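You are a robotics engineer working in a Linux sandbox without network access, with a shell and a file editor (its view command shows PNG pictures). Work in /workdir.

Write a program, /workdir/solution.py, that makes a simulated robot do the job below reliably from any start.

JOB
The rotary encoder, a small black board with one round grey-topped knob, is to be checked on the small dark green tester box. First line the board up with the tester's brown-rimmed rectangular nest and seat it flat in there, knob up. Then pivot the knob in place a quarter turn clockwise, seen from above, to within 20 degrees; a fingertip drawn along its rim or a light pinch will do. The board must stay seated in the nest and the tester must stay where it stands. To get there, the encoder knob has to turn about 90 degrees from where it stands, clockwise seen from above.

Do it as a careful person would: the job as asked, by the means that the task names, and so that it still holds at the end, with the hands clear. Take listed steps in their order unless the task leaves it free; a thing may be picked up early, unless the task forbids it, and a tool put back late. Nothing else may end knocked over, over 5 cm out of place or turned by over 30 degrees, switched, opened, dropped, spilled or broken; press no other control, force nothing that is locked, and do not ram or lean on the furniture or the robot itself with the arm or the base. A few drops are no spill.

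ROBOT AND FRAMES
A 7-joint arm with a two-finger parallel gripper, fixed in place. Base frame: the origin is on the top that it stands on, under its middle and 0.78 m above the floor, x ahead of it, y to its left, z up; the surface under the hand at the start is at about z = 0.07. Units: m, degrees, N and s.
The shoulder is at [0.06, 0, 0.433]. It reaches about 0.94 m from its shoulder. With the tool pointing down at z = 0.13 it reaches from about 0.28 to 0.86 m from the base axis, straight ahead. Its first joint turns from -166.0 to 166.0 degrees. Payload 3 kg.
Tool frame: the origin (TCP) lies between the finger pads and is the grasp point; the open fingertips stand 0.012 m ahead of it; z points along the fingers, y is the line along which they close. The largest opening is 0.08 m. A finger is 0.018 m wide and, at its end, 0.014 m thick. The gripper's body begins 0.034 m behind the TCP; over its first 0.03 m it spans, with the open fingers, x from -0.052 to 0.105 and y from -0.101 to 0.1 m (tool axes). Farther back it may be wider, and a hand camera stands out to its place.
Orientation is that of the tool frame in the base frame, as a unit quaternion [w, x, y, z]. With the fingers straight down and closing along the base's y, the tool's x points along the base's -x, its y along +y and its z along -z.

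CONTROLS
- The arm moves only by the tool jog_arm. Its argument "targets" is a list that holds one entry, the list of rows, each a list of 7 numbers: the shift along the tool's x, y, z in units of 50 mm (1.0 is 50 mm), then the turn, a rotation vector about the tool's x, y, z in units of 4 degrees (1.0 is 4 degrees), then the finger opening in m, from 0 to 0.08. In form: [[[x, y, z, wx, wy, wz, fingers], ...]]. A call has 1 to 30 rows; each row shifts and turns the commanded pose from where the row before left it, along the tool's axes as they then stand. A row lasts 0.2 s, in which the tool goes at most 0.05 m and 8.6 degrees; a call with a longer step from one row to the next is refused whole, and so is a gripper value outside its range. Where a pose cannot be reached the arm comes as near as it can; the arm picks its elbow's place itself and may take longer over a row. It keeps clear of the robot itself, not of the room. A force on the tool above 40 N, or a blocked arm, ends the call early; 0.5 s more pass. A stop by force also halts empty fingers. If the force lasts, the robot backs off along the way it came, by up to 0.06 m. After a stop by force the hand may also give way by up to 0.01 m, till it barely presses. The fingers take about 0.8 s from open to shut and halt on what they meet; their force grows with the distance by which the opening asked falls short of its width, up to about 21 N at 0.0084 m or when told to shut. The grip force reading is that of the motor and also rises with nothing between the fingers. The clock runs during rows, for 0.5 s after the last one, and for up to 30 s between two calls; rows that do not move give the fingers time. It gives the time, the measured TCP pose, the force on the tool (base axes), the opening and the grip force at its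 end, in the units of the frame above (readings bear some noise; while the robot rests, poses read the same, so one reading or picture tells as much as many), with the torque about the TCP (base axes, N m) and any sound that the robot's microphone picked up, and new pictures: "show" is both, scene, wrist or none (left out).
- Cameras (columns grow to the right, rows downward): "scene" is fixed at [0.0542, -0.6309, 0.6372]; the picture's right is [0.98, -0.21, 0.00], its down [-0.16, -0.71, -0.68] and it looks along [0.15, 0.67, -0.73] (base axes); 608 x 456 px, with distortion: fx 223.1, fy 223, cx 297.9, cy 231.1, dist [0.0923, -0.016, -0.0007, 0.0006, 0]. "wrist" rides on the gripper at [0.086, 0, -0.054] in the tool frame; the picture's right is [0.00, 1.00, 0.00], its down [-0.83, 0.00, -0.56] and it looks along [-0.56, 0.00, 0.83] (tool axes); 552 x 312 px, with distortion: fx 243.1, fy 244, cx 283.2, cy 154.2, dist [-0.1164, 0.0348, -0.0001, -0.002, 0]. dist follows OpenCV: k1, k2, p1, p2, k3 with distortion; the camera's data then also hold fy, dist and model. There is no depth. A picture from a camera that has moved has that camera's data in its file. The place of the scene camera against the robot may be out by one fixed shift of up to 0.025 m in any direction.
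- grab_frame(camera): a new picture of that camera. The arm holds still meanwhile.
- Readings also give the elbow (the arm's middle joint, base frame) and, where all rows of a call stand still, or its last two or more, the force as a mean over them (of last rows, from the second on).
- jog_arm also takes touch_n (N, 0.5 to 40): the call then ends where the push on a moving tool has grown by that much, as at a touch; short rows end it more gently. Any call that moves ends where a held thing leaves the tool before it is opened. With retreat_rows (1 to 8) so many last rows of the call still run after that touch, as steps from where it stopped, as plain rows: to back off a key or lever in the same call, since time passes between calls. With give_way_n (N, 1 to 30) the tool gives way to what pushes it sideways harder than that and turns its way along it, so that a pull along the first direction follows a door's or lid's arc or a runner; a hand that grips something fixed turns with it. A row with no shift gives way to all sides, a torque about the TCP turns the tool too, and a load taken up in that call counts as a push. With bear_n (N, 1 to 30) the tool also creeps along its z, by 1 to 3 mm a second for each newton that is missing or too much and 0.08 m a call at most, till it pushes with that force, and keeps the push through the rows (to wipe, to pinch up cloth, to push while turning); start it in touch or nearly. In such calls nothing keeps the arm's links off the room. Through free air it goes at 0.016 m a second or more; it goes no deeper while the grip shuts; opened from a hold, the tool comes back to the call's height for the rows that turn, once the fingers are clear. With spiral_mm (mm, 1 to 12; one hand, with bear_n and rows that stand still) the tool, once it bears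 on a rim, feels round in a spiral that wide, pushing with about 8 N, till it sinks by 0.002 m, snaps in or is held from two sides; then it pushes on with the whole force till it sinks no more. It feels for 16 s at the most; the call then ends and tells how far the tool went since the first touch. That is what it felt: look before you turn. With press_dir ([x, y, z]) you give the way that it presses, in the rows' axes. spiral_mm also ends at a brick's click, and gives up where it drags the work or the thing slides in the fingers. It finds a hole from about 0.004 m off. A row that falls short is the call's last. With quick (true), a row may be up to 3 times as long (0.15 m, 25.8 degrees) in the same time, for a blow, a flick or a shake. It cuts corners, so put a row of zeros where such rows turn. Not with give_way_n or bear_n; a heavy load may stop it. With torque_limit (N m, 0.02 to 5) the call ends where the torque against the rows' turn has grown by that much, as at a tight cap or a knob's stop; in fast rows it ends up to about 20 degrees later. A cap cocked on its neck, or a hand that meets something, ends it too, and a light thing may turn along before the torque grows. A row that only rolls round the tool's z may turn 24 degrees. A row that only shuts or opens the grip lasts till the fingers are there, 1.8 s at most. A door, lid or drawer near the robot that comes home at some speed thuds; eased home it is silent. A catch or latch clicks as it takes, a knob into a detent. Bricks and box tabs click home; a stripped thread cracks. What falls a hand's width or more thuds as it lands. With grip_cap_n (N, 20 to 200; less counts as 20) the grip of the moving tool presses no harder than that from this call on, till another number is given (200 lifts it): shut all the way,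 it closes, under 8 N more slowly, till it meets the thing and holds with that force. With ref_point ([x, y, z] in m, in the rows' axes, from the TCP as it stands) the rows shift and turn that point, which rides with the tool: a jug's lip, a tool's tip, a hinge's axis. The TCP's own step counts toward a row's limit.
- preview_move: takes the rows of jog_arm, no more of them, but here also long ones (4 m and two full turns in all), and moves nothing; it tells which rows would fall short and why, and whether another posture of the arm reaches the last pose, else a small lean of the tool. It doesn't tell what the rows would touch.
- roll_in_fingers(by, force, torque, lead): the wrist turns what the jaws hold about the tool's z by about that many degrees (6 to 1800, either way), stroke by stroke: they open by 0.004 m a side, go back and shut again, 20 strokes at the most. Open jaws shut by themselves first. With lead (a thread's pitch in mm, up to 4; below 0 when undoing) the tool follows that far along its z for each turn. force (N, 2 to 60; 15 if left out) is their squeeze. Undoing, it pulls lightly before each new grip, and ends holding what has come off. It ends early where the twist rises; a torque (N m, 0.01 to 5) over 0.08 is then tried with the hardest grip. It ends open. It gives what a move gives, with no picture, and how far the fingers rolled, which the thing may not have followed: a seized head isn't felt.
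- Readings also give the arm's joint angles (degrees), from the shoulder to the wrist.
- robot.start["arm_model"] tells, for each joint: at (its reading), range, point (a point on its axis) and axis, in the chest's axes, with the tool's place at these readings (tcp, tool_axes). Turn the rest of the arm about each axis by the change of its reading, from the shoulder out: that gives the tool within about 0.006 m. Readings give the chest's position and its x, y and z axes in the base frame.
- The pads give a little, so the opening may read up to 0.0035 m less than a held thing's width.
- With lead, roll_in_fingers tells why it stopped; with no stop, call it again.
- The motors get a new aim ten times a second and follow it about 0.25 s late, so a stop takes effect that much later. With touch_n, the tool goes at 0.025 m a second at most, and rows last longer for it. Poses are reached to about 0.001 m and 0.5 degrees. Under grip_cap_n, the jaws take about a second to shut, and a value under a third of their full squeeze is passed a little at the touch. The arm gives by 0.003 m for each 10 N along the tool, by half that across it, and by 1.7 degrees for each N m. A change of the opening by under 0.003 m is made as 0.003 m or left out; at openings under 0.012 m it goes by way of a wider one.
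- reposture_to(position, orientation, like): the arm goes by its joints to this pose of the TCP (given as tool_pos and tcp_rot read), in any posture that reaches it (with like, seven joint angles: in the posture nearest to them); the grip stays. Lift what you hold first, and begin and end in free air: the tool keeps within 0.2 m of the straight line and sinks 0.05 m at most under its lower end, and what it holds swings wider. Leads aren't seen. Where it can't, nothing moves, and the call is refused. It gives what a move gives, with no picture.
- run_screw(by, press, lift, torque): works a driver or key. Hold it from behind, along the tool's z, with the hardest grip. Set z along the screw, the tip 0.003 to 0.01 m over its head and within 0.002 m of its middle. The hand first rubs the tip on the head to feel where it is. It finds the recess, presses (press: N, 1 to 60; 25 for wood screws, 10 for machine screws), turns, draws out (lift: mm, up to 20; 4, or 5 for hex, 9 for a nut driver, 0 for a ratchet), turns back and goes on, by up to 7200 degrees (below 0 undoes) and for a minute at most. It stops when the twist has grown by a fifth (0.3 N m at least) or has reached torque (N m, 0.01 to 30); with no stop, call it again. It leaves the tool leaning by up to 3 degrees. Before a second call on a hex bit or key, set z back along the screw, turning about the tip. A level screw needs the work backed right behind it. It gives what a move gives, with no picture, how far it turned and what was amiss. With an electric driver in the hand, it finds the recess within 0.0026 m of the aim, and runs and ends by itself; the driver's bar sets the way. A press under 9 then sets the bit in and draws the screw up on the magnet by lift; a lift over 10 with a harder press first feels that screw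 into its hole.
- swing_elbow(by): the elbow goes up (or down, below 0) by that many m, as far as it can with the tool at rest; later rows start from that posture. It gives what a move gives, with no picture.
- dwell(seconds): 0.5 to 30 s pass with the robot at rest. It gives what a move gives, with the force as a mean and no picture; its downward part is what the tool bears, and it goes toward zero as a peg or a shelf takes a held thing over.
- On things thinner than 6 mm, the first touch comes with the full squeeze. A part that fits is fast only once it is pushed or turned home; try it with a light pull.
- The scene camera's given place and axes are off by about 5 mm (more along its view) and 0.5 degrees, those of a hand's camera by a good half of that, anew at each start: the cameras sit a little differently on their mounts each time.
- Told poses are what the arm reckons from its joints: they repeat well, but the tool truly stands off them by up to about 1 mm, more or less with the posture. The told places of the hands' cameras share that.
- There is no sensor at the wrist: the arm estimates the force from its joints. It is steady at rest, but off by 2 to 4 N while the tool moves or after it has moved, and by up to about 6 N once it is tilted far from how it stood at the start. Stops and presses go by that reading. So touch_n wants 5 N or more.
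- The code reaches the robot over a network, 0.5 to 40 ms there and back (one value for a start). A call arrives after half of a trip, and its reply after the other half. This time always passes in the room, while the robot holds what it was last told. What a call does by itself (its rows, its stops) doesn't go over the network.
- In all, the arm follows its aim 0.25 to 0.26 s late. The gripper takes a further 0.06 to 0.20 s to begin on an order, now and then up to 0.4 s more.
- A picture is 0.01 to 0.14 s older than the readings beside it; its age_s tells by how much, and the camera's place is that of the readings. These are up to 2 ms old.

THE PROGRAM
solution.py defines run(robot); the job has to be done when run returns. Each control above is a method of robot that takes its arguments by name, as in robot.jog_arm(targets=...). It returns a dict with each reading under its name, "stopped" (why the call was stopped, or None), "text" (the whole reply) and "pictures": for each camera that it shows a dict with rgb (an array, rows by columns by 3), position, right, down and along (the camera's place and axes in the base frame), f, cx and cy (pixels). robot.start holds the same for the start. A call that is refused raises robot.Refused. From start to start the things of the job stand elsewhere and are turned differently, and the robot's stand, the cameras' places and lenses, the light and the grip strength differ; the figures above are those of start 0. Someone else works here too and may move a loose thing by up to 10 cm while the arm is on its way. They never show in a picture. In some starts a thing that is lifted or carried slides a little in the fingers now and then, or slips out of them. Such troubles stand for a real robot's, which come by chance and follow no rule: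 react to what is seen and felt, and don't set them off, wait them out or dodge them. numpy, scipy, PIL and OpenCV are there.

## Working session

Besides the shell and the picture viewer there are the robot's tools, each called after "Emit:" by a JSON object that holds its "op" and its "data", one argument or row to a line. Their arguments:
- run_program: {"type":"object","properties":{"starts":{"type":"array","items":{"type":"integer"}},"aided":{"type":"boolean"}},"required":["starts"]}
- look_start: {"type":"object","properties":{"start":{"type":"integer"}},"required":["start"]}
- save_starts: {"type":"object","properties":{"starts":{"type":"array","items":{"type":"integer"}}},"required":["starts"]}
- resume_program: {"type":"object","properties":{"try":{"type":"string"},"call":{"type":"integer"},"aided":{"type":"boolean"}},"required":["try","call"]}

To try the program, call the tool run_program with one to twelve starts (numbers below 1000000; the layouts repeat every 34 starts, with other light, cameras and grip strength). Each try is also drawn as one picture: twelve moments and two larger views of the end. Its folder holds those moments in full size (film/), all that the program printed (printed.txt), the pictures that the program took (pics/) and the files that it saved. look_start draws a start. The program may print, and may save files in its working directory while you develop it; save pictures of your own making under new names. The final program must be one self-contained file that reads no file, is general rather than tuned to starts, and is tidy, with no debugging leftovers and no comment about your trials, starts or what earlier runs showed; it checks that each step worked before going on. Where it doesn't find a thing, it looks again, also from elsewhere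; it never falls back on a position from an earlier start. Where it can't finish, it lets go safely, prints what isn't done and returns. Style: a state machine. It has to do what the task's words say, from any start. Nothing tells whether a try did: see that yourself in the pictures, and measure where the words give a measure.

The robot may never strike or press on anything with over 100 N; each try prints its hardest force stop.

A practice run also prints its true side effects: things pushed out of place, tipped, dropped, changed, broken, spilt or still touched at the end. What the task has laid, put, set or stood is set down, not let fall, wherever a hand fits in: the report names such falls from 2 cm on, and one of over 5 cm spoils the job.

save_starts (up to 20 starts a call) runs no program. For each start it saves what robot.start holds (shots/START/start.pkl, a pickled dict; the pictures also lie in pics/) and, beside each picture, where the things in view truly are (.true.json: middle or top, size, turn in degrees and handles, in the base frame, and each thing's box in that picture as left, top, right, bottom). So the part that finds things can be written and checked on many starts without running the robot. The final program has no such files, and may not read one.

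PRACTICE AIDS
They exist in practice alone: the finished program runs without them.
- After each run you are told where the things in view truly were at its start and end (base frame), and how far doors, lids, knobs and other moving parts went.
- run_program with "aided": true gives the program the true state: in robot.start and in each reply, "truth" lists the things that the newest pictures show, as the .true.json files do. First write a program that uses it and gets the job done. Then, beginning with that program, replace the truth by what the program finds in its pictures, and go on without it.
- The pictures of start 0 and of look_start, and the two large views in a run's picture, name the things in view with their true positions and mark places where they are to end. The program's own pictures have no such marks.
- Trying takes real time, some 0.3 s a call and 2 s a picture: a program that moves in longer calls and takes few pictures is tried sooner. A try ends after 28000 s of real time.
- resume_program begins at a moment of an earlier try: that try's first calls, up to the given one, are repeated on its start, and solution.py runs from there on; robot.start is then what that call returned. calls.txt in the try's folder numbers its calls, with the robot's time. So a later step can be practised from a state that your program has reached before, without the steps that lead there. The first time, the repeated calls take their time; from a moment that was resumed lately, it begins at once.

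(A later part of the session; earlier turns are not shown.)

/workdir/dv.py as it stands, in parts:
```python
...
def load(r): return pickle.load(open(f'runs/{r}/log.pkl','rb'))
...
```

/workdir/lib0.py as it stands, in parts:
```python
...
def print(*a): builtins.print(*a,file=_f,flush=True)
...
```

View /workdir/live.png

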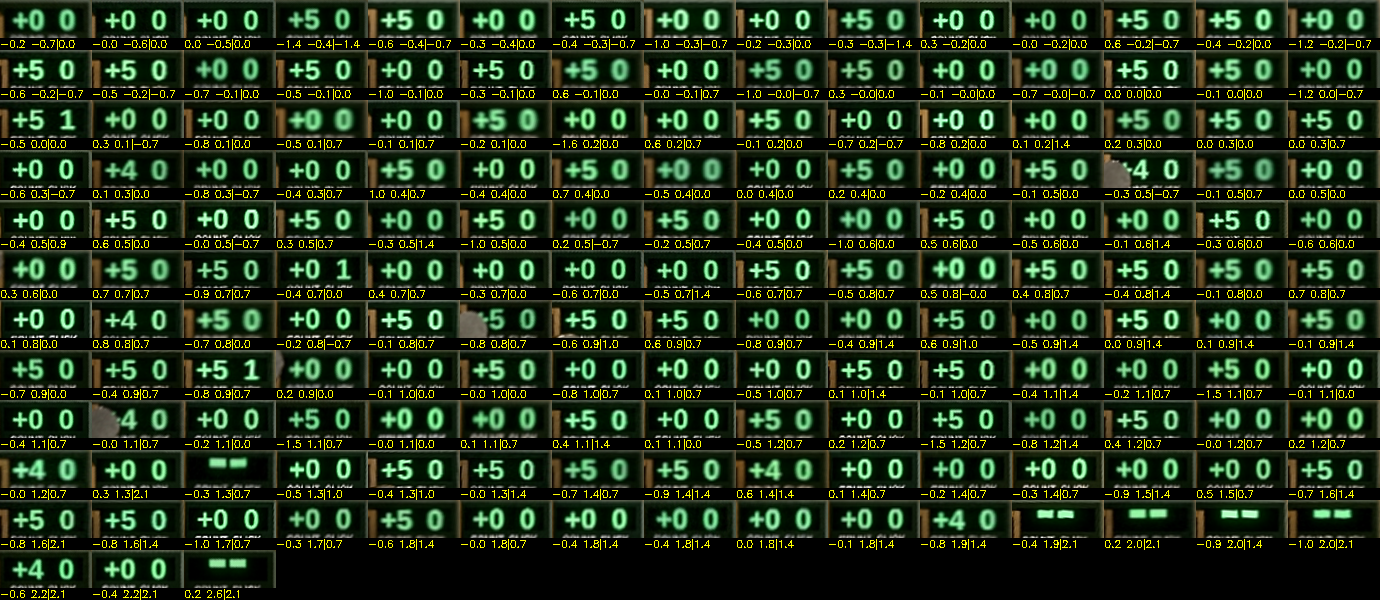

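```bash
cd /workdir && python - <<'E'
import pickle,numpy as np
np.set_printoptions(suppress=True,precision=1,linewidth=200)
R=pickle.load(open('live.pkl','rb'))
lit=[]
for r in R:
    g=r['rgb'].astype(int); on=(g[...,1]>110)&(g[...,1]>g[...,0]+20)
    r['lit']=on[10:22,14:80].mean(); lit.append(r['lit'])
print(np.sort(lit).round(2)[:14].tolist(),max(lit))
for r in R:
    if r['lit']<0.05: print(r['run'],r['i'],'meas',r['meas'],'true',np.array(r['true']),r['yaw'],r['tilt'])
E
for r in 018_start52 018_start62 019_start66 019_start67 017_start11 017_start13; do echo "$r $(sed -n '/STATE inspect/,$p' runs/$r/dbg.txt | grep -E "STATE (turn|inspect)|true enc|board in nest" | sed -E 's/.*knob \[[^]]*\] (\S+) nest.*/k\1/; s/ *board in nest \[ *(\S+) +(\S+) .*/(\1,\2)/; s/STATE //' | tr '\n' ' ')"; done
python - <<'E'
import glob,pickle,numpy as np,importlib.util
sp=importlib.util.spec_from_file_location('c','/workdir/core.py'); c=importlib.util.module_from_spec(sp); sp.loader.exec_module(c)
inv=np.linalg.inv; out=[]
for d in sorted(glob.glob('/workdir/runs/01[789]_start*')+glob.glob('/workdir/runs/02[0125]_start*')):
    L=pickle.load(open(d+'/log.pkl','rb')); z=None
    for i,e in enumerate(L):
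        if e['state']=='lower' and e['call']=='jog_arm' and e['kw'].get('touch_n'):
            zh=(inv(e['nest'])@e['tool']@e['held'])[2,3]; zm=(inv(e['nest'])@e['encoder'])[2,3]
            r=e['reply']; dz=z-r['tool_pos'][2]*1000
            out.append((r['wrist_force'][2],d[14:],round(zh-zm,1),round(zh-dz,1),r.get('heard') or '','STOP' if r['stopped'] else ''))
        if 'tool_pos' in e['reply']: z=e['reply']['tool_pos'][2]*1000
out.sort(reverse=True)
for o in out[:9]: print(o)
print(len(out),'held-meas',np.mean([o[2] for o in out]).round(2),np.std([o[2] for o in out]).round(2),'end',np.mean([o[3] for o in out]).round(2),np.std([o[3] for o in out]).round(2),min(o[3] for o in out),max(o[3] for o in out))
E
```

```text
[0.05, 0.06, 0.08, 0.08, 0.08, 0.08, 0.34, 0.36, 0.37, 0.37, 0.38, 0.38, 0.38, 0.38] 0.6338383838383839
018_start52 inspect k-0.0 (-0.5,1.04) turn k-0.0 (-0.31,1.37) inspect k91.4 (-0.91,2.01) turn k91.4 (-1.17,1.7) inspect k87.6 (-0.27,0.48) 
018_start62 inspect k3.4 (0.12,1.44) turn k3.4 (0.29,1.47) inspect k88.7 (0.79,0.84) 
019_start66 inspect k7.6 (0.09,0.9) k7.6 (-0.42,1.82) turn k7.6 (-0.08,1.83) inspect k85.5 (-0.04,1.24) 
019_start67 inspect k0.1 (-0.27,1.26) turn k0.1 (-0.16,1.5) inspect k87.5 (-0.82,1.85) 
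017_start11 inspect k2.4 (0.23,1.24) turn k2.4 (0.38,1.18) inspect k89.7 (0.62,1.41) 
017_start13 inspect k-5.0 (-0.02,-0.22) k-5.0 (-0.63,0.62) turn k-5.0 (-0.12,0.59) inspect k87.6 (0.06,0.32) 
(2.5, '019_start65', np.float64(-0.2), np.float64(0.5), '', '')
(2.3, '022_start22', np.float64(0.1), np.float64(0.7), '', '')
(2.2, '018_start60', np.float64(0.1), np.float64(0.4), '', '')
(2.0, '020_start20', np.float64(0.1), np.float64(0.3), '', '')
(1.9, '018_start54', np.float64(0.1), np.float64(1.1), '', '')
(1.8, '019_start57', np.float64(-0.2), np.float64(0.1), '', '')
(1.7, '021_start4', np.float64(0.9), np.float64(1.0), '', 'STOP')
(1.7, '021_start20', np.float64(0.1), np.float64(0.5), '', '')
(1.6, '019_start69', np.float64(-0.2), np.float64(0.8), '', '')
42 held-meas 0.03 0.25 end 0.71 0.34 0.0 1.5
```

```bash
cd /workdir && cat build.sh && wc -l src/*.py solution.py && cat src/c_job.py
```

```text
#!/bin/bash
cd /workdir
cat src/a_vision.py src/b_arm.py src/c_job.py > core.py
if [ "$1" = final ]; then cp core.py solution.py; else cat core.py ${1:+src/$1} src/z_dev.py | sed "s/_MODE='MODE'/_MODE='$2'/" > solution.py; fi
python -c "import ast;ast.parse(open('solution.py').read())" && wc -l solution.py
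   715 src/a_vision.py
   147 src/b_arm.py
   518 src/c_job.py
    22 src/y_drop.py
    11 src/y_moved.py
    10 src/y_resume.py
    65 src/z_dev.py
  1380 solution.py
  2868 total


# ------------------------------------------------------------------ the job

GRIP_HEIGHT = KNOB_TOP - 2.0
CARRY_HEIGHT = NEST_HEIGHT + 14.0
LOOKOUT_HEIGHT = 190.0
CLUTTER_HEIGHT = 42.0
OVER_RIM = 7.0
QUARTER_TURN = 90.0
BOARD_SLACK = 3.0
MOST_VISITS = 12

# The encoder's lean when it lies on its side.
LYING = 98.0

# The likeness from which a thing counts as recognised, as being where it was expected, and so if partly covered.
RECOGNISED, PRESENT, GLIMPSED = 0.78, 0.54, 0.35

# How far a thing may be from where it is believed: along x, y and z, then about them.
ROUGHLY = (6, 6, 4, 0.5, 0.5, 8)
ON_BENCH = (5, 5, 0.1, 0.1, 0.1, 8)
IN_NEST = (2, 3, 1, 4, 4, 4)
STANDING_STILL = (2, 2, 0.3, 0.1, 0.1, 1.5)
IN_FINGERS = (0.3, 0.2, 2, 0.3, 2, 2)


def camera_correction(views, nest):
    """The wrist camera's true pose in its told one, and the tester's, from views all round it."""
    corners = np.array([(x, y, z) for x in (-17, 60) for y in (-28, 28) for z in (-5, 5)], float)

    def image(camera, T):
        q = apply(inv(camera) @ T, corners)
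        return (q[:, :2] / q[:, 2:]).ravel() * 250

    def errors(v):
        correction, T = pose(v[:3], v[3:6]), nest @ level(v[6:9], v[9])
        misfits = [image(picture.told @ correction, T) - image(picture.T, seen) for picture, seen in views]
        doubts = np.r_[v[:3] / 6, v[3:6] / 0.5, (T[2, 3] - BENCH_HEIGHT - NEST_HEIGHT) / 1.0]
        return np.r_[np.concatenate(misfits), doubts]

    v = least_squares(errors, np.zeros(10)).x
    return pose(v[:3], v[3:6]), nest @ level(v[6:9], v[9]), np.abs(errors(v)[:-7]).max()


class Job:
    """The states of the job. Each one returns the state that follows, or None at the end."""

    def __init__(self, robot):
        self.robot, self.arm = robot, Arm(robot)
        self.home = self.arm.position
        self.room = Room(Picture(robot.start['pictures']['scene']))
        self.bench = BENCH_HEIGHT
        self.nest = None
        self.empty_views = []     # pictures of the tester without the encoder, each with the nest's pose
        self.encoder = None
        self.held = None          # the encoder's pose in the tool's frame
        self.spot = None          # where a held encoder can be put down
        self.first_mark = None    # the bearing of the knob's mark before it was turned
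        self.turned = 0.0
        self.seated = False
        self.snags = 0
        self.trouble = ''

    def run(self):
        state, visits = self.find_tester, collections.Counter()
        while state:
            visits[state] += 1
            if visits[state] > MOST_VISITS:
                state = self.fail('the step "%s" did not work' % state.__name__)
            try:
                state = state()
            except Exception as reason:
                trouble = 'the step "%s" broke off (%s)' % (state.__name__, reason)
                state = None if state == self.give_up else self.fail(trouble)
        if self.trouble:
            undone = 'turning the knob' if self.seated else 'seating the board and turning the knob'
            print('Not done: %s; %s.' % (undone, self.trouble))
        else:
            print('The board is seated and the knob is turned by %.0f degrees clockwise.' % self.turned)

    def fail(self, trouble):
        self.trouble = trouble
        return self.give_up

    # ---- looking

    def look_at_bench(self):
        """A picture from the wrist that leaves out the tester, once that is found."""
        picture = self.arm.look()
        if self.nest is not None:
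            picture.hide(apply(self.nest, TESTER_HULL))
        self.room.add(picture)
        return picture

    def recognise(self, picture, model, centre, reach, detail=0.72):
        """The poses at which a picture clearly shows a thing standing on the bench, most likely first."""
        spread = ROUGHLY if model is TESTER else ON_BENCH
        for found in sightings(picture, model, centre, reach, self.bench):
            guesses = []
            for misfit, T in found:
                if misfit < min(found[0][0] + 0.2, 0.6) and not any(agree(T, other, 30, 40) for other in guesses):
                    guesses.append(T)
            if guesses and on_bare_bench(picture, model, guesses[0]):
                best = max((close_in(picture, model, T, spread) for T in guesses[:4]), key=lambda body: body.likeness)
                if best.likeness > RECOGNISED and best.detail > detail and norm(best.T[:2, 3] - centre[:2]) < reach:
                    yield best.T

    def search(self, model, first, reach, detail):
        """Look all round from one place and then from others; go close only to what looks like the thing."""
        arm = self.arm
        arm.rise(first[2])
        hints = [found[0][1][:3, 3] for found in sightings(arm.overview(), model, first, reach, self.bench, 12)]
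        for near in [None] + hints[:1] + [first]:
            lookout = first if near is None else self.room.spot(near) + (0, 0, LOOKOUT_HEIGHT)
            angles = [wrist_angle(lookout, bearing(hint - lookout)) for hint in hints[:1]]
            for angle in angles + [-110, -37, 37, 110]:
                arm.rise(lookout[2])
                arm.go(hand_pose(lookout, wrist_yaw(lookout, angle)))
                for guess in self.recognise(self.look_at_bench(), model, lookout, reach, detail):
                    for T in self.recognise(self.visit(guess[:3, 3]), model, guess[:3, 3], 150):
                        return T
        return None

    def visit(self, place, angle=None):
        """Go and take a close picture of a place on the bench."""
        arm, place = self.arm, np.r_[place[:2], self.bench + 15]
        angle = 0.5 * wrist_angle(place, arm.yaw) if angle is None else angle
        goal = arm.viewpoint(place, wrist_yaw(place, angle), 190)
        arm.rise(goal[2, 3])
        arm.go(goal)
        return self.look_at_bench()

    def look_on_bench(self):
        """The encoder's pose where it stands or lies on the bench near its last place, else None."""
        place = self.encoder[:3, 3]
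        for angle in (None, -math.copysign(70, wrist_angle(place, self.arm.yaw))):
            picture = self.visit(place, angle)
            found = next(self.recognise(picture, ENCODER, place, 150), None)
            if found is None and self.held is not None:
                spots = dark_spots(picture, place, 100, self.bench + 12, 13, 1)
                found = self.look_round(spots[0]) if spots else None
            if found is not None:
                return found
        return None

    def look_round(self, spot):
        """The encoder's pose where it is the thing that lies at a spot on the bench, else None."""
        arm, views = self.arm, []
        side = math.copysign(1, wrist_angle(spot, arm.yaw))
        for angle in (90, 30, -30, -90):
            arm.go(arm.viewpoint(spot, wrist_yaw(spot, side * angle), 140))
            patch = Patch(self.look_at_bench(), spot + solid(circle(0, 0, 20), -12, 12), 20)
            views.append((patch, islands(patch)))
        T, evidence, total = fallen_pose(views, spot, self.bench)
        return landed(T, self.bench) if evidence > max(150, 0.65 * total) else None

    def look_over_tester(self):
        """The encoder's pose where it lies on or beside the tester, else None. A tester that is gone is forgotten."""
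        arm, views = self.arm, []
        for older, nest in self.empty_views[::-1]:
            older = copy.copy(older)
            older.T = self.nest @ inv(nest) @ older.T
            arm.go(older.T @ inv(arm.mount @ arm.correction))
            picture, tester = arm.look(), Body(TESTER, self.nest, STANDING_STILL)
            fit(picture, [tester], sigmas=(1.2,))
            if tester.likeness < GLIMPSED:
                self.nest = None
                return None
            patch = Patch(picture, apply(self.nest, TESTER.points), 55)
            views.append((patch, novelty(patch, *earlier(patch, older, self.nest[2, 3]))))
        T, evidence, _ = fallen_pose(views, apply(self.nest, TESTER_MIDDLE), self.bench)
        return T if evidence > 200 else None

    def measure_encoder(self, picture):
        """The encoder's pose where it stands on the bench as believed, else None."""
        body = Body(ENCODER, self.encoder, ON_BENCH)
        fit(picture, [body], [(TESTER, self.nest)])
        return level([*body.T[:2, 3], self.bench], heading(body.T)) if body.likeness > PRESENT else None

    def measure_both(self, picture, board):
        """Fit the encoder and the tester in one picture; False where one of them is not there."""
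        tester = Body(TESTER, self.nest, STANDING_STILL)
        fit(picture, [board, tester], sigmas=(2.0, 1.2, 0.8))
        if min(board.likeness, tester.likeness) < PRESENT:
            return False
        self.encoder, self.nest = board.T, tester.T
        return True

    def measure_load(self):
        """Look at the encoder in the fingers over the nest; a slide in the fingers is followed."""
        picture, tool = self.arm.look(), self.arm.T
        boards = [Body(ENCODER, tool @ pose((0, 0, slide)) @ self.held, IN_FINGERS, tool) for slide in (0, 4, 8, 12)]
        for board in boards:
            fit(picture, [board], [(TESTER, self.nest)], sigmas=(2.0, 0.8))
        held = inv(tool) @ max(boards, key=lambda board: board.likeness + 0.04 * (board is boards[0])).belief
        for _ in range(3):
            board = Body(ENCODER, tool @ held, IN_FINGERS, tool)
            if not self.measure_both(picture, board):
                return False
            if agree(board.T, board.belief, 1.0, 2.5):
                break
            held = inv(tool) @ board.T
        self.held = held
        return True

    def follow_mark(self, picture):
        """Read how far the knob has turned on the board; False where its mark can't be seen."""
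        mark = read_pointer(picture, self.encoder)
        if mark is None:
            return False
        if self.first_mark is None:
            self.first_mark = mark + self.turned
        self.turned = wrap(self.first_mark - mark)
        return True

    # ---- judging and planning

    def seat(self, height=0.0):
        """The encoder's pose in the middle of the nest, or that much above it."""
        return self.nest @ pose((0, 0, height)) @ inv(pose(BOARD_MIDDLE))

    def off_seat(self):
        return twist(inv(self.seat()) @ self.encoder)

    def in_nest(self):
        return (np.abs(self.off_seat()) < (2.5, 7.5, 2.3, 5, 5, 8)).all()

    def holding(self):
        return self.arm.opening == SHUT and self.arm.width > 5

    def gap(self, points, block=TESTER_BLOCKS[0]):
        """How far points are to the side of a block of the tester."""
        middle, half, _ = block
        return norm(np.maximum(np.abs(apply(inv(self.nest), points)[..., :2] - middle) - half, 0), axis=-1)

    def clearance(self, tool, hand):
        """How far the hand stays above the bench, the tester and what else stands about."""
        points = apply(tool, hand)
        ground = np.where(hand[:, 2] > -30, 0.0, np.where(self.room.at(points) > 0, 3.0, CLUTTER_HEIGHT))
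        for block in TESTER_BLOCKS:
            ground = np.maximum(ground, (self.gap(points, block) < 2) * (NEST_HEIGHT + block[2]))
        return (points[:, 2] - self.bench - ground).min()

    def grasp_turn(self):
        """The tool's yaw on the encoder: best closing across the board, and within the wrist's range."""
        def cost(offset):
            angles = [abs(wrist_angle(T[:3, 3], heading(T) + offset)) for T in (self.encoder, self.nest)]
            return 10 * max(max(angles) - WRIST_FREEDOM, 0) + abs(abs(offset) - 90)
        return min(range(-180, 180, 5), key=cost)

    def free_grasp(self):
        """The tool's pose and opening that take the encoder as it lies.

        Best is a hold on the knob, as nearly along it as there is room for; else one from end to end.
        """
        knob, middle = apply(self.encoder, [(0, 0, 24), (0, 0, KNOB_TOP / 2)])
        plans = []
        for angle, pitch in itertools.product(np.arange(-WRIST_FREEDOM, WRIST_FREEDOM, 3), range(-45, 46, 3)):
            tool = hand_pose(knob, wrist_yaw(knob, angle), pitch)
            _, askew, along = np.degrees(np.arcsin(np.clip(-self.encoder[:3, 2] @ tool[:3, :3], -1, 1)))
            if abs(askew) < 5 and (abs(pitch) <= 24 or abs(angle - SIDEWAYS) < 35):
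                cost, openings = 2 * abs(askew) - along, (AROUND_KNOB, 32.0, 22.0)
            elif abs(askew) > 70 and pitch == 0:
                cost, openings, tool[:3, 3] = 300 - abs(askew), (AROUND_KNOB,), middle
            else:
                continue
            for side, depth, opening in itertools.product((0, -4, 4), (7, 5, 3.5, 2), openings):
                risk = 0.02 * abs(angle) + 6 * abs(side) + 80 / depth + 300 / (opening - 12)
                plans.append((cost + risk, tool @ pose((pitch / 9 + side, 0, depth - 12)), opening))
        hands = {opening: hand_points(opening) for opening in {plan[2] for plan in plans}}
        plans.sort(key=lambda plan: plan[0])
        return next((plan[1:] for plan in plans if self.clearance(plan[1], hands[plan[2]]) > 1), None)

    def landing(self):
        """The tool's pose that puts the load on the spot: so that it will stand, or else lying sideways."""
        hand, plans = hand_points(32.0), []
        yaw = wrist_yaw(self.spot, SIDEWAYS if abs(self.held[1, 2]) < 0.7 else SIDEWAYS - 90)
        for pitch in range(-50, 51):
            load = landed(hand_pose(self.spot, yaw, pitch) @ self.held, self.bench)
            if self.clearance(load @ inv(self.held), hand) > 0.5:
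                cost = tilt(load) if rights_itself(load) else LYING + abs(tilt(load) - LYING)
                plans.append((cost + 0.2 * abs(pitch), load @ inv(self.held)))
        return min(plans, key=lambda plan: plan[0], default=(0, None))[1]

    def deal_with(self, T):
        """The state that suits the encoder at this pose."""
        self.encoder = T
        if self.in_nest():
            return self.inspect
        standing = tilt(T) < 10 and abs(T[2, 3] - self.bench) < 4
        return self.grasp if standing and self.gap(T[:3, 3]) > 42 else self.pick_up

    # ---- states: finding

    def find_tester(self):
        self.nest = None
        self.nest = self.search(TESTER, self.home, reach=700, detail=0.4)
        return self.fail('the tester was not found') if self.nest is None else self.calibrate

    def calibrate(self):
        """The wrist camera is not quite where it is told to be: measure it on the tester."""
        arm, views = self.arm, []
        middle = apply(self.nest, TESTER_MIDDLE)
        for angle, distance, pitch in ((-85, 135, 0), (-30, 150, 22), (10, 135, 0), (95, 135, 0)):
            arm.go(arm.viewpoint(middle, wrist_yaw(middle, angle), distance, pitch))
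            picture = arm.look()
            body = close_in(picture, TESTER, self.nest, (15, 15, 15, 2, 2, 5))
            if body.likeness < RECOGNISED or body.detail < 0.6:
                return self.find_tester
            views.append((picture, body.T))
            arm.correction, self.nest, error = camera_correction(views, level(self.nest[:3, 3], heading(self.nest)))
        self.bench = self.nest[2, 3] - NEST_HEIGHT
        for picture, _ in views:
            picture.T = picture.told @ arm.correction
        self.empty_views = [(picture, self.nest) for picture, _ in views]
        return self.find_encoder if error < 2.5 else self.calibrate

    def find_encoder(self):
        found = self.search(ENCODER, np.r_[self.nest[:2, 3], self.bench + LOOKOUT_HEIGHT], reach=360, detail=0.65)
        if found is None and self.encoder is not None:
            found = self.look_on_bench()
        return self.fail('the encoder was not found') if found is None else self.deal_with(found)

    def find_again(self):
        """The encoder has moved or slipped out: look round where it was last."""
        self.arm.rise(self.bench + 90)
        self.arm.grip(WIDE)
        looks = [self.look_on_bench, self.look_over_tester]
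        for look in looks if self.gap(self.encoder[:3, 3]) > 30 else looks[::-1]:
            found = look()
            if found is not None:
                return self.deal_with(found)
            if self.nest is None:
                break
        return self.find_tester

    # ---- states: seating

    def grasp(self):
        arm, offset = self.arm, self.grasp_turn()
        self.encoder = level([*self.encoder[:2, 3], self.bench], heading(self.encoder))
        arm.opening = AROUND_KNOB
        for height, travel, tolerance in ((50, arm.move, 6), (24, arm.creep, 2), (0, arm.creep, 1.5)):
            goal = hand_pose(apply(self.encoder, (0, 0, GRIP_HEIGHT + height)), heading(self.encoder) + offset)
            if not travel(goal):
                return self.find_again
            picture = arm.look()
            seen = self.measure_encoder(picture)
            if seen is None or not agree(seen, self.encoder, tolerance, 5):
                return self.find_again
            self.encoder = seen
            if self.first_mark is None:
                self.follow_mark(picture)
        arm.settle(apply(self.encoder, (0, 0, GRIP_HEIGHT)))
        arm.grip(SHUT)
        self.spot = self.encoder[:3, 3]
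        seen = self.measure_encoder(arm.look())
        if seen is None or not agree(seen, self.encoder, 2, 5) or abs(arm.width - KNOB_WIDTH) > 2:
            arm.grip(AROUND_KNOB)
            return self.find_again
        change = twist(inv(self.encoder) @ seen) / 2
        held = inv(arm.T) @ self.encoder @ pose(change[:3], change[3:])
        self.held = pose((0, -apply(held, (0, 0, 22))[1], 0)) @ held  # the fingers have centred the knob
        self.snags = 0
        return self.carry

    def carry(self):
        arm = self.arm
        arm.shift([0, 0, CARRY_HEIGHT], stride=8)
        if self.holding():
            arm.move(self.seat(CARRY_HEIGHT - NEST_HEIGHT) @ inv(self.held), swing=6)
        self.encoder = arm.T @ self.held
        return self.line_up

    def line_up(self):
        arm = self.arm
        for _ in range(6):
            if not self.holding():
                return self.find_again
            if not self.measure_load():
                return self.start_over
            if self.in_nest():
                arm.grip(AROUND_KNOB)
                return self.inspect
            error = self.off_seat() - (0, 0.4, OVER_RIM, 0, 0, 0)
            if error[2] < -1.5:
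                arm.shift([0, 0, -error[2]], stride=3)
                continue
            if norm(error[3:]) > 1.8 or error[2] > 1.5:
                arm.move(self.seat(OVER_RIM) @ inv(self.encoder) @ arm.T, stride=5, swing=3)
                continue

            def misfit(step):
                return (np.abs(error[:2] + step @ self.nest[:3, :2]) / NEST_PLAY).max() + 0.1 * norm(step)

            step = min((np.array([x, y, 0.0]) for x in range(-4, 5) for y in range(-4, 5)), key=misfit)
            if not step.any():
                break
            arm.settle(arm.position + step)
        return self.lower

    def lower(self):
        arm = self.arm
        goal = arm.position[2] - (inv(self.nest) @ arm.T @ self.held)[2, 3] + 0.6
        arm.shift([0, 0, goal - arm.position[2]], stride=1.5, touch_n=5)
        if not self.holding():
            return self.find_again
        if arm.position[2] < goal + 1.9 and self.measure_load() and self.in_nest():
            arm.grip(AROUND_KNOB)
            return self.inspect
        arm.rise(goal + OVER_RIM, stride=3)
        self.snags += 1
        return self.line_up if self.snags < 3 else self.put_down

    def start_over(self):
        """The tester or the load is not as believed: put the encoder back and find both anew."""
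        self.arm.rise(self.bench + CARRY_HEIGHT + GRIP_HEIGHT + 10, stride=8)
        self.put_down()
        return self.find_tester

    # ---- states: setting a fallen encoder on its feet

    def pick_up(self):
        arm = self.arm
        plan = self.free_grasp()
        if plan is None:
            return self.fail('the encoder lies where the fingers can not get at it')
        goal, arm.opening = plan
        arm.rise(goal[2, 3] + 50)
        for height, stride in ((50, 15), (18, 10)):
            if not arm.move(pose((0, 0, height)) @ goal, stride, swing=6):
                return self.find_again
        if arm.shift(goal[:3, 3] - arm.position, stride=2, touch_n=6):
            arm.settle(goal[:3, 3])
        elif arm.position[2] > goal[2, 3] + 3:
            return self.find_again
        arm.grip(SHUT)
        if not self.holding():
            arm.grip(plan[1])
            return self.find_again
        self.held = inv(arm.T) @ self.encoder
        self.spot = self.room.spot(self.nest[:3, 3])
        return self.put_down

    def put_down(self):
        arm, goal = self.arm, self.landing()
        if goal is None:
            goal = landed(pose([*(self.spot - arm.position)[:2], 0]) @ arm.T @ self.held, self.bench) @ inv(self.held)
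        lifted = landed(arm.T @ self.held, self.bench + CARRY_HEIGHT) @ inv(self.held)
        arm.rise(lifted[2, 3], stride=8)
        for waypoint in (pose([*(goal - arm.T)[:2, 3], 0]) @ arm.T, pose((0, 0, 18)) @ goal):
            if self.holding():
                arm.move(waypoint, swing=6)
        if self.holding():
            arm.shift(goal[:3, 3] + (0, 0, 0.7) - arm.position, stride=2, touch_n=5)
            arm.grip(arm.width + 18)
        self.encoder = arm.T @ self.held
        return self.find_again

    # ---- states: turning

    def inspect(self):
        """Look at the board in the nest and read how far the mark on the knob has come round."""
        arm, self.seated = self.arm, False
        arm.rise(self.nest[2, 3] + KNOB_TOP + 25, stride=10)
        middle = apply(self.nest, (5, 0, 10))
        for angle in (wrist_angle(middle, arm.yaw), 80, 0, -80):
            arm.go(arm.viewpoint(middle, wrist_yaw(middle, angle), 135))
            picture = arm.look()
            believed = self.seat() @ pose((0, self.off_seat()[1], 0))
            if self.measure_both(picture, Body(ENCODER, believed, IN_NEST)):
                self.seated = self.in_nest()
                if not self.seated or self.follow_mark(picture):
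                    break
        if not self.seated:
            return self.find_again
        done = abs(self.turned - QUARTER_TURN) < 10 and abs(self.off_seat()[1]) < 2
        return self.finish if done else self.turn

    def turn(self):
        """Pinch the knob lightly, bring the board to the middle of the nest, and turn."""
        arm, angle = self.arm, QUARTER_TURN - self.turned
        knob = apply(self.encoder, (0, 0, GRIP_HEIGHT))
        arm.opening = AROUND_KNOB
        for height, travel in ((25, arm.move), (0, arm.creep)):
            if not travel(hand_pose(knob + (0, 0, height), wrist_yaw(knob, angle / 2))):
                return self.inspect
        if not self.measure_both(arm.look(), Body(ENCODER, self.encoder, STANDING_STILL)):
            return self.inspect
        arm.settle(apply(self.encoder, (0, 0, GRIP_HEIGHT)))
        arm.grip(LIGHT_PINCH)
        if abs(arm.width - KNOB_WIDTH) < 1.5:
            if abs(self.off_seat()[1]) > 1.5:
                arm.settle(arm.position + self.nest[:3, 1] * (0.3 - self.off_seat()[1]))
                self.encoder = self.seat()
            # The board turns in the nest before the knob follows; turning back squares it again.
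            slack, yaw, rows = math.copysign(BOARD_SLACK, angle), arm.yaw, math.ceil(abs(angle) / 4 + 1)
            arm.jog([(0, 0, 0, 0, 0, share) for share in [(angle + slack) / rows] * rows + [0, 0, -slack]])
            self.turned += wrap(yaw - arm.yaw)
        arm.grip(AROUND_KNOB)
        return self.inspect

    # ---- states: the end

    def finish(self):
        self.arm.rise(self.bench + LOOKOUT_HEIGHT)

    def give_up(self):
        if self.holding() and self.held is not None:
            self.put_down()
        elif self.arm.opening < KNOB_WIDTH:
            self.arm.grip(self.arm.width + 10)
        self.arm.rise(self.bench + LOOKOUT_HEIGHT)


def run(robot):
    Job(robot).run()
```

```bash
cd /workdir && cat src/b_arm.py && cat disp.py && cat src/z_dev.py && cat live.py
```

```text
# ------------------------------------------------------------------ the arm

DOWN = np.diag([-1.0, 1.0, -1.0, 1.0])
WIDE, AROUND_KNOB, LIGHT_PINCH, SHUT = 80.0, 45.0, 12.0, 0.0

# The wrist turns freely this far to either side of a yaw that is set off from the arm's bearing.
WRIST_MIDDLE, WRIST_FREEDOM = 50.0, 112.0
SIDEWAYS = 90.0 - WRIST_MIDDLE


def hand_pose(position, yaw, pitch=0.0):
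    """The tool pointing down, its camera looking along `yaw`."""
    return level(position, yaw) @ DOWN @ pose(turn=(0, pitch, 0))


def wrist_angle(position, yaw):
    """How far the wrist is from the middle of its range with the tool so placed."""
    return wrap(yaw - bearing(position) - WRIST_MIDDLE)


def wrist_yaw(position, angle):
    return bearing(position) + WRIST_MIDDLE + np.clip(angle, -WRIST_FREEDOM, WRIST_FREEDOM)


class Blocked(Exception):
    """The arm has met something on its way."""


class Arm:
    """Moves of the tool to poses in the base frame, and pictures from the two cameras."""

    def __init__(self, robot):
        self.robot = robot
        self.offset, self.sights = np.zeros(3), []
        self.correction = np.eye(4)
        self.read(robot.start)
        self.register(robot.start['pictures']['wrist'])
        self.opening = min(self.width, WIDE)

    def read(self, reply):
        self.reply = reply
        turn = Rotation.from_quat(np.roll(reply['tcp_rot'], -1)).as_rotvec(degrees=True)
        self.reading = pose(np.array(reply['tool_pos']) * 1000, turn)
        self.T = pose(self.offset) @ self.reading
        self.width = reply['gripper_width'] * 1000

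    def register(self, data):
        """The tool's readings stand off the camera's by a small fixed shift: go by the camera's."""
        self.sights.append((self.reading, Picture(data).told))
        terms = [np.c_[tool[:3, :3], np.eye(3)] for tool, _ in self.sights] + [np.diag([0, 0, 0, 0.1, 0.1, 1])]
        gaps = [camera[:3, 3] - tool[:3, 3] for tool, camera in self.sights] + [np.zeros(6)]
        lever, self.offset = np.split(np.linalg.lstsq(np.vstack(terms), np.concatenate(gaps), rcond=None)[0], 2)
        self.mount = pose(lever, np.mean([twist(inv(tool) @ camera)[3:] for tool, camera in self.sights], 0))
        self.T = self.sights[-1][1] @ inv(self.mount)

    @property
    def position(self):
        return self.T[:3, 3]

    @property
    def yaw(self):
        return heading(self.T @ DOWN)

    def jog(self, steps, **options):
        """Run steps given in the tool's axes; False where they were stopped."""
        rows = [[*map(float, np.array(step) / np.repeat([50, 4], 3)), self.opening / 1000] for step in steps]
        for first in range(0, len(rows), 30):
            reply = self.robot.jog_arm(targets=[rows[first:first + 30]], **options)
            self.read(reply)
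            if reply['stopped']:
                return False
        return True

    def move(self, goal, stride=15.0, swing=7.5, **options):
        """Go straight to a pose, easing in and out and turning the way the wrist allows."""
        ends = []
        for T in (self.T, goal):
            position, yaw = T[:3, 3], heading(T @ DOWN)
            lean = twist(inv(level(position, yaw)) @ T @ DOWN)[3:]
            ends.append(np.r_[position, bearing(position) + WRIST_MIDDLE + wrist_angle(position, yaw), lean])
        way = ends[1] - ends[0]
        count = math.ceil(max(norm(way[:3]) / stride, norm(way[3:]) / swing, 0.1))
        paces = np.r_[0, 0.5, np.ones(count - 1), 0.5] / count
        points = ends[0] + np.outer(np.cumsum(paces), way)
        path = [level(p[:3], p[3]) @ pose(turn=p[4:]) @ DOWN for p in points]
        return self.jog([twist(inv(a) @ b) for a, b in zip(path, path[1:])], **options)

    def go(self, goal):
        """Move through what should be free air; where something is in the way, go back."""
        begin = self.T
        if not self.move(goal):
            self.move(begin)
            raise Blocked('something is in the way of the arm')
        if self.position[2] > BENCH_HEIGHT + 100:
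            self.unwind()

    def unwind(self):
        """The elbow drifts to one side as the wrist turns to and fro: set it upright again."""
        position, orientation = self.reply['tool_pos'], self.reply['tcp_rot']
        _, shoulder, drift, elbow, _, wrist, roll = self.reply['joint angles']
        if shoulder > 5 and abs(drift) > 25:
            upright = [bearing(position), shoulder, 0, elbow, 0, wrist, roll]
            with contextlib.suppress(self.robot.Refused):
                self.read(self.robot.reposture_to(position=position, orientation=orientation, like=upright))

    def creep(self, goal):
        """Move slowly to a pose among things; False where the hand touches one on the way."""
        return self.move(goal, stride=5, touch_n=8)

    def shift(self, vector, stride=15.0, **options):
        """Go by a vector in the base frame without turning."""
        count = math.ceil(norm(vector) / stride + 1e-6)
        return self.jog([np.r_[self.T[:3, :3].T @ vector / count, 0, 0, 0]] * count, **options)

    def rise(self, height, stride=15.0):
        """Go straight up to a height, unless the tool is above it."""
        way = height - self.position[2]
        return way < 1 or self.shift([0, 0, way], stride)

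    def settle(self, position):
        """Go to the nearest place that the arm can take; it moves in steps of a millimetre."""
        for _ in range(5):
            error = position - self.position
            error *= np.abs(error) > 0.6
            if not error.any():
                break
            self.shift(np.sign(error) * np.maximum(np.abs(error) - 0.7, 0.6))

    def grip(self, opening):
        self.opening = opening
        self.jog([np.zeros(6)])

    def viewpoint(self, target, yaw, distance, pitch=0.0):
        """The tool's pose that puts a point in the middle of the wrist camera's picture."""
        T = hand_pose((0, 0, 0), yaw, pitch)
        T[:3, 3] = target - apply(T @ self.mount @ self.correction, (0, 0, distance))
        return T

    def look(self):
        data = self.robot.grab_frame(camera='wrist')['pictures']['wrist']
        self.register(data)
        return Picture(data, self.correction, apply(self.T, finger_blocks(self.width)))

    def overview(self):
        return Picture(self.robot.grab_frame(camera='scene')['pictures']['scene'])
import sys,glob,cv2,numpy as np
ims=[]
for d in sys.argv[2:]:
    fs=sorted(glob.glob(d+'/pics/*_wrist.png'))
    im=cv2.resize(cv2.imread(fs[-1])[55:235,190:370],(180,180),interpolation=cv2.INTER_AREA)
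    cv2.putText(im,d.split('start')[1],(2,12),0,0.45,(0,255,255),1); ims.append(im)
rows=[np.hstack(ims[i:i+8]+[np.zeros_like(ims[0])]*(8-len(ims[i:i+8]))) for i in range(0,len(ims),8)]
cv2.imwrite(sys.argv[1],np.vstack(rows))


# ================= development harness =================
import pickle as _pk, time as _tm, traceback as _tb
_LOG=[]; _JOB=[None]; _STATE=['']; _DBG=open('dbg.txt','w') if not globals().get('OFFLINE') else None
def _say(*a):
    if _DBG: print(*a,file=_DBG,flush=True)
    else: print(*a)
np.set_printoptions(suppress=True,precision=2,linewidth=200)
_TRUTH={}
class _Rec:
    def __init__(s,r): s.r=r; s.start=r.start; s.Refused=r.Refused; _LOG.append(dict(call='start',reply=dict(r.start),state=''))
    def __getattr__(s,name):
        def f(**kw):
            rep=getattr(s.r,name)(**kw); j=_JOB[0]
            _LOG.append(dict(call=name,kw=kw,reply=dict(rep),state=_STATE[0],nest=j.nest,encoder=j.encoder,held=j.held,corr=j.arm.correction,tool=j.arm.T,width=j.arm.width,bench=j.bench))
            if name=='grab_frame' and rep.get('truth') is not None:
                _TRUTH.clear(); _TRUTH.update({t['name']:t for t in rep['truth']})
                e,k,n=(_TRUTH.get(x,{}) for x in('rotary encoder','encoder knob','encoder nest'))
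                _say(f'  #{len(_LOG)-1} pic {kw["camera"]} true enc',e.get('centre'),e.get('yaw'),e.get('tilt'),'knob',k.get('centre'),k.get('now'),'nest',n.get('top'),n.get('yaw'))
            elif name=='grab_frame': _say(f'  #{len(_LOG)-1} pic {kw["camera"]}')
            else: _say(f'  #{len(_LOG)-1} {name} t',rep['time_s'],'p',np.array(rep['tool_pos'])*1000,'F',rep['wrist_force'],'w',rep['gripper_width'],rep['grip_force'],'j7',rep['joint angles'][6],'el',rep['elbow'][2],rep.get('heard') or '',rep['stopped'] or '')
            return rep
        return f
_fit=fit
def fit(picture,bodies,*a,**k):
    _fit(picture,bodies,*a,**k)
    _say('    fit',*[f"{'E' if b.model is ENCODER else 'T'} like {b.likeness:.2f} at {b.T[:3,3]} yaw {heading(b.T):.1f} tilt {tilt(b.T):.1f} shift {twist(b.shift)};" for b in bodies])
    if len(bodies)==2: _say('      board in nest',twist(inv(bodies[1].T)@bodies[0].T@pose(BOARD_MIDDLE)))
_sight=sightings
def sightings(*a,**k):
    F=_sight(*a,**k); _say('    sight',[(round(float(f[0][0]),2),*f[0][1][:2,3].round().astype(int).tolist()) for f in F[:4]]); return F
_cc=camera_correction
def camera_correction(*a):
    r=_cc(*a); _say('    cal',twist(r[0]),twist(r[1]),round(r[2],2)); return r
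_fp=fallen_pose
def fallen_pose(*a):
    T,e,t=_fp(*a); _say('    fallen',round(e),'of',round(t),'knob',apply(T,(0,0,22.6)),'tilt',round(tilt(T))); return T,e,t
_fg=Job.free_grasp
def _g(self):
    r=_fg(self)
    _say('    plan',True,r and (r[0][:3,3],'lean',round(tilt(r[0]@DOWN)),'open',r[1],'held',twist(inv(r[0]@DOWN)@self.encoder))); return r
Job.free_grasp=_g
_ld=Job.landing
def _l(self):
    r=_ld(self); _say('    landing',r is not None and (r[:3,3],'lean',round(tilt(r@DOWN)),'tilt',round(tilt(r@self.held)))); return r
Job.landing=_l
_rp=read_pointer
def read_pointer(p,n):
    r=_rp(p,n); pr=pointer_profile(p,n); _say('    pointer',r,pr.max().round(1),np.roll(pr,-pr.argmax())[25:-25].max().round(1)); return r
def _wrap(name):
    f=getattr(Job,name)
    def g(self,*a):
        _STATE[0]=name; _say('STATE',name); _SEQ.append(name); return f(self,*a)
    g.__name__=name; setattr(Job,name,g)
_SEQ=[]
import inspect as _ins
for _n in 'find_tester calibrate find_encoder find_again look_over_tester look_round grasp carry line_up lower start_over pick_up put_down inspect turn finish give_up'.split(): _wrap(_n)
def run(robot):
    r=_Rec(robot); _JOB[0]=Job(r)
    try: _JOB[0].run()
    except Exception: _say(_tb.format_exc()); print(_tb.format_exc()[-600:])
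    finally:
        print(' '.join(_SEQ[3:]))
        if _DBG: _pk.dump(_LOG,open('log.pkl','wb'))
import glob,pickle,numpy as np,importlib.util,sys,math
sp=importlib.util.spec_from_file_location('c','core.py'); c=importlib.util.module_from_spec(sp); sp.loader.exec_module(c)
inv=np.linalg.inv
rows=[]
for d in sorted(glob.glob('runs/00[89]_start*')+glob.glob('runs/01*_start*')+glob.glob('runs/02[0125]_start*')):
    try: L=pickle.load(open(d+'/log.pkl','rb'))
    except Exception: continue
    for i,e in enumerate(L[:-1]):
        if e['call']=='grab_frame' and e['state']=='inspect' and e['kw']['camera']=='wrist':
            t={x['name']:x for x in e['reply'].get('truth') or []}
            n=L[i+1]
            if 'rotary encoder' not in t or 'encoder nest' not in t or n['nest'] is None: continue
            en,ne=t['rotary encoder'],t['encoder nest']; a=math.radians(ne['yaw'])
            dd=(np.array(en['centre'])-ne['top'])*1000; off=[dd[0]*math.cos(a)+dd[1]*math.sin(a),-dd[0]*math.sin(a)+dd[1]*math.cos(a),dd[2]]
            pic=c.Picture(e['reply']['pictures']['wrist'],e['corr'])
            x,y=np.meshgrid(np.arange(14,60,.5),np.arange(8,27,.5)); rgb,valid=pic.sample(c.apply(n['nest'],np.stack([x,y,0*x],-1)))
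            m=c.twist(inv(n['nest'])@n['encoder']@c.pose(c.BOARD_MIDDLE))
            rows.append(dict(run=d[5:],i=i,true=off,yaw=c.wrap(en['yaw']-ne['yaw']),tilt=en['tilt'],meas=m,rgb=rgb.clip(0,255).astype(np.uint8),valid=valid))
pickle.dump(rows,open('live.pkl','wb')); print(len(rows))
```

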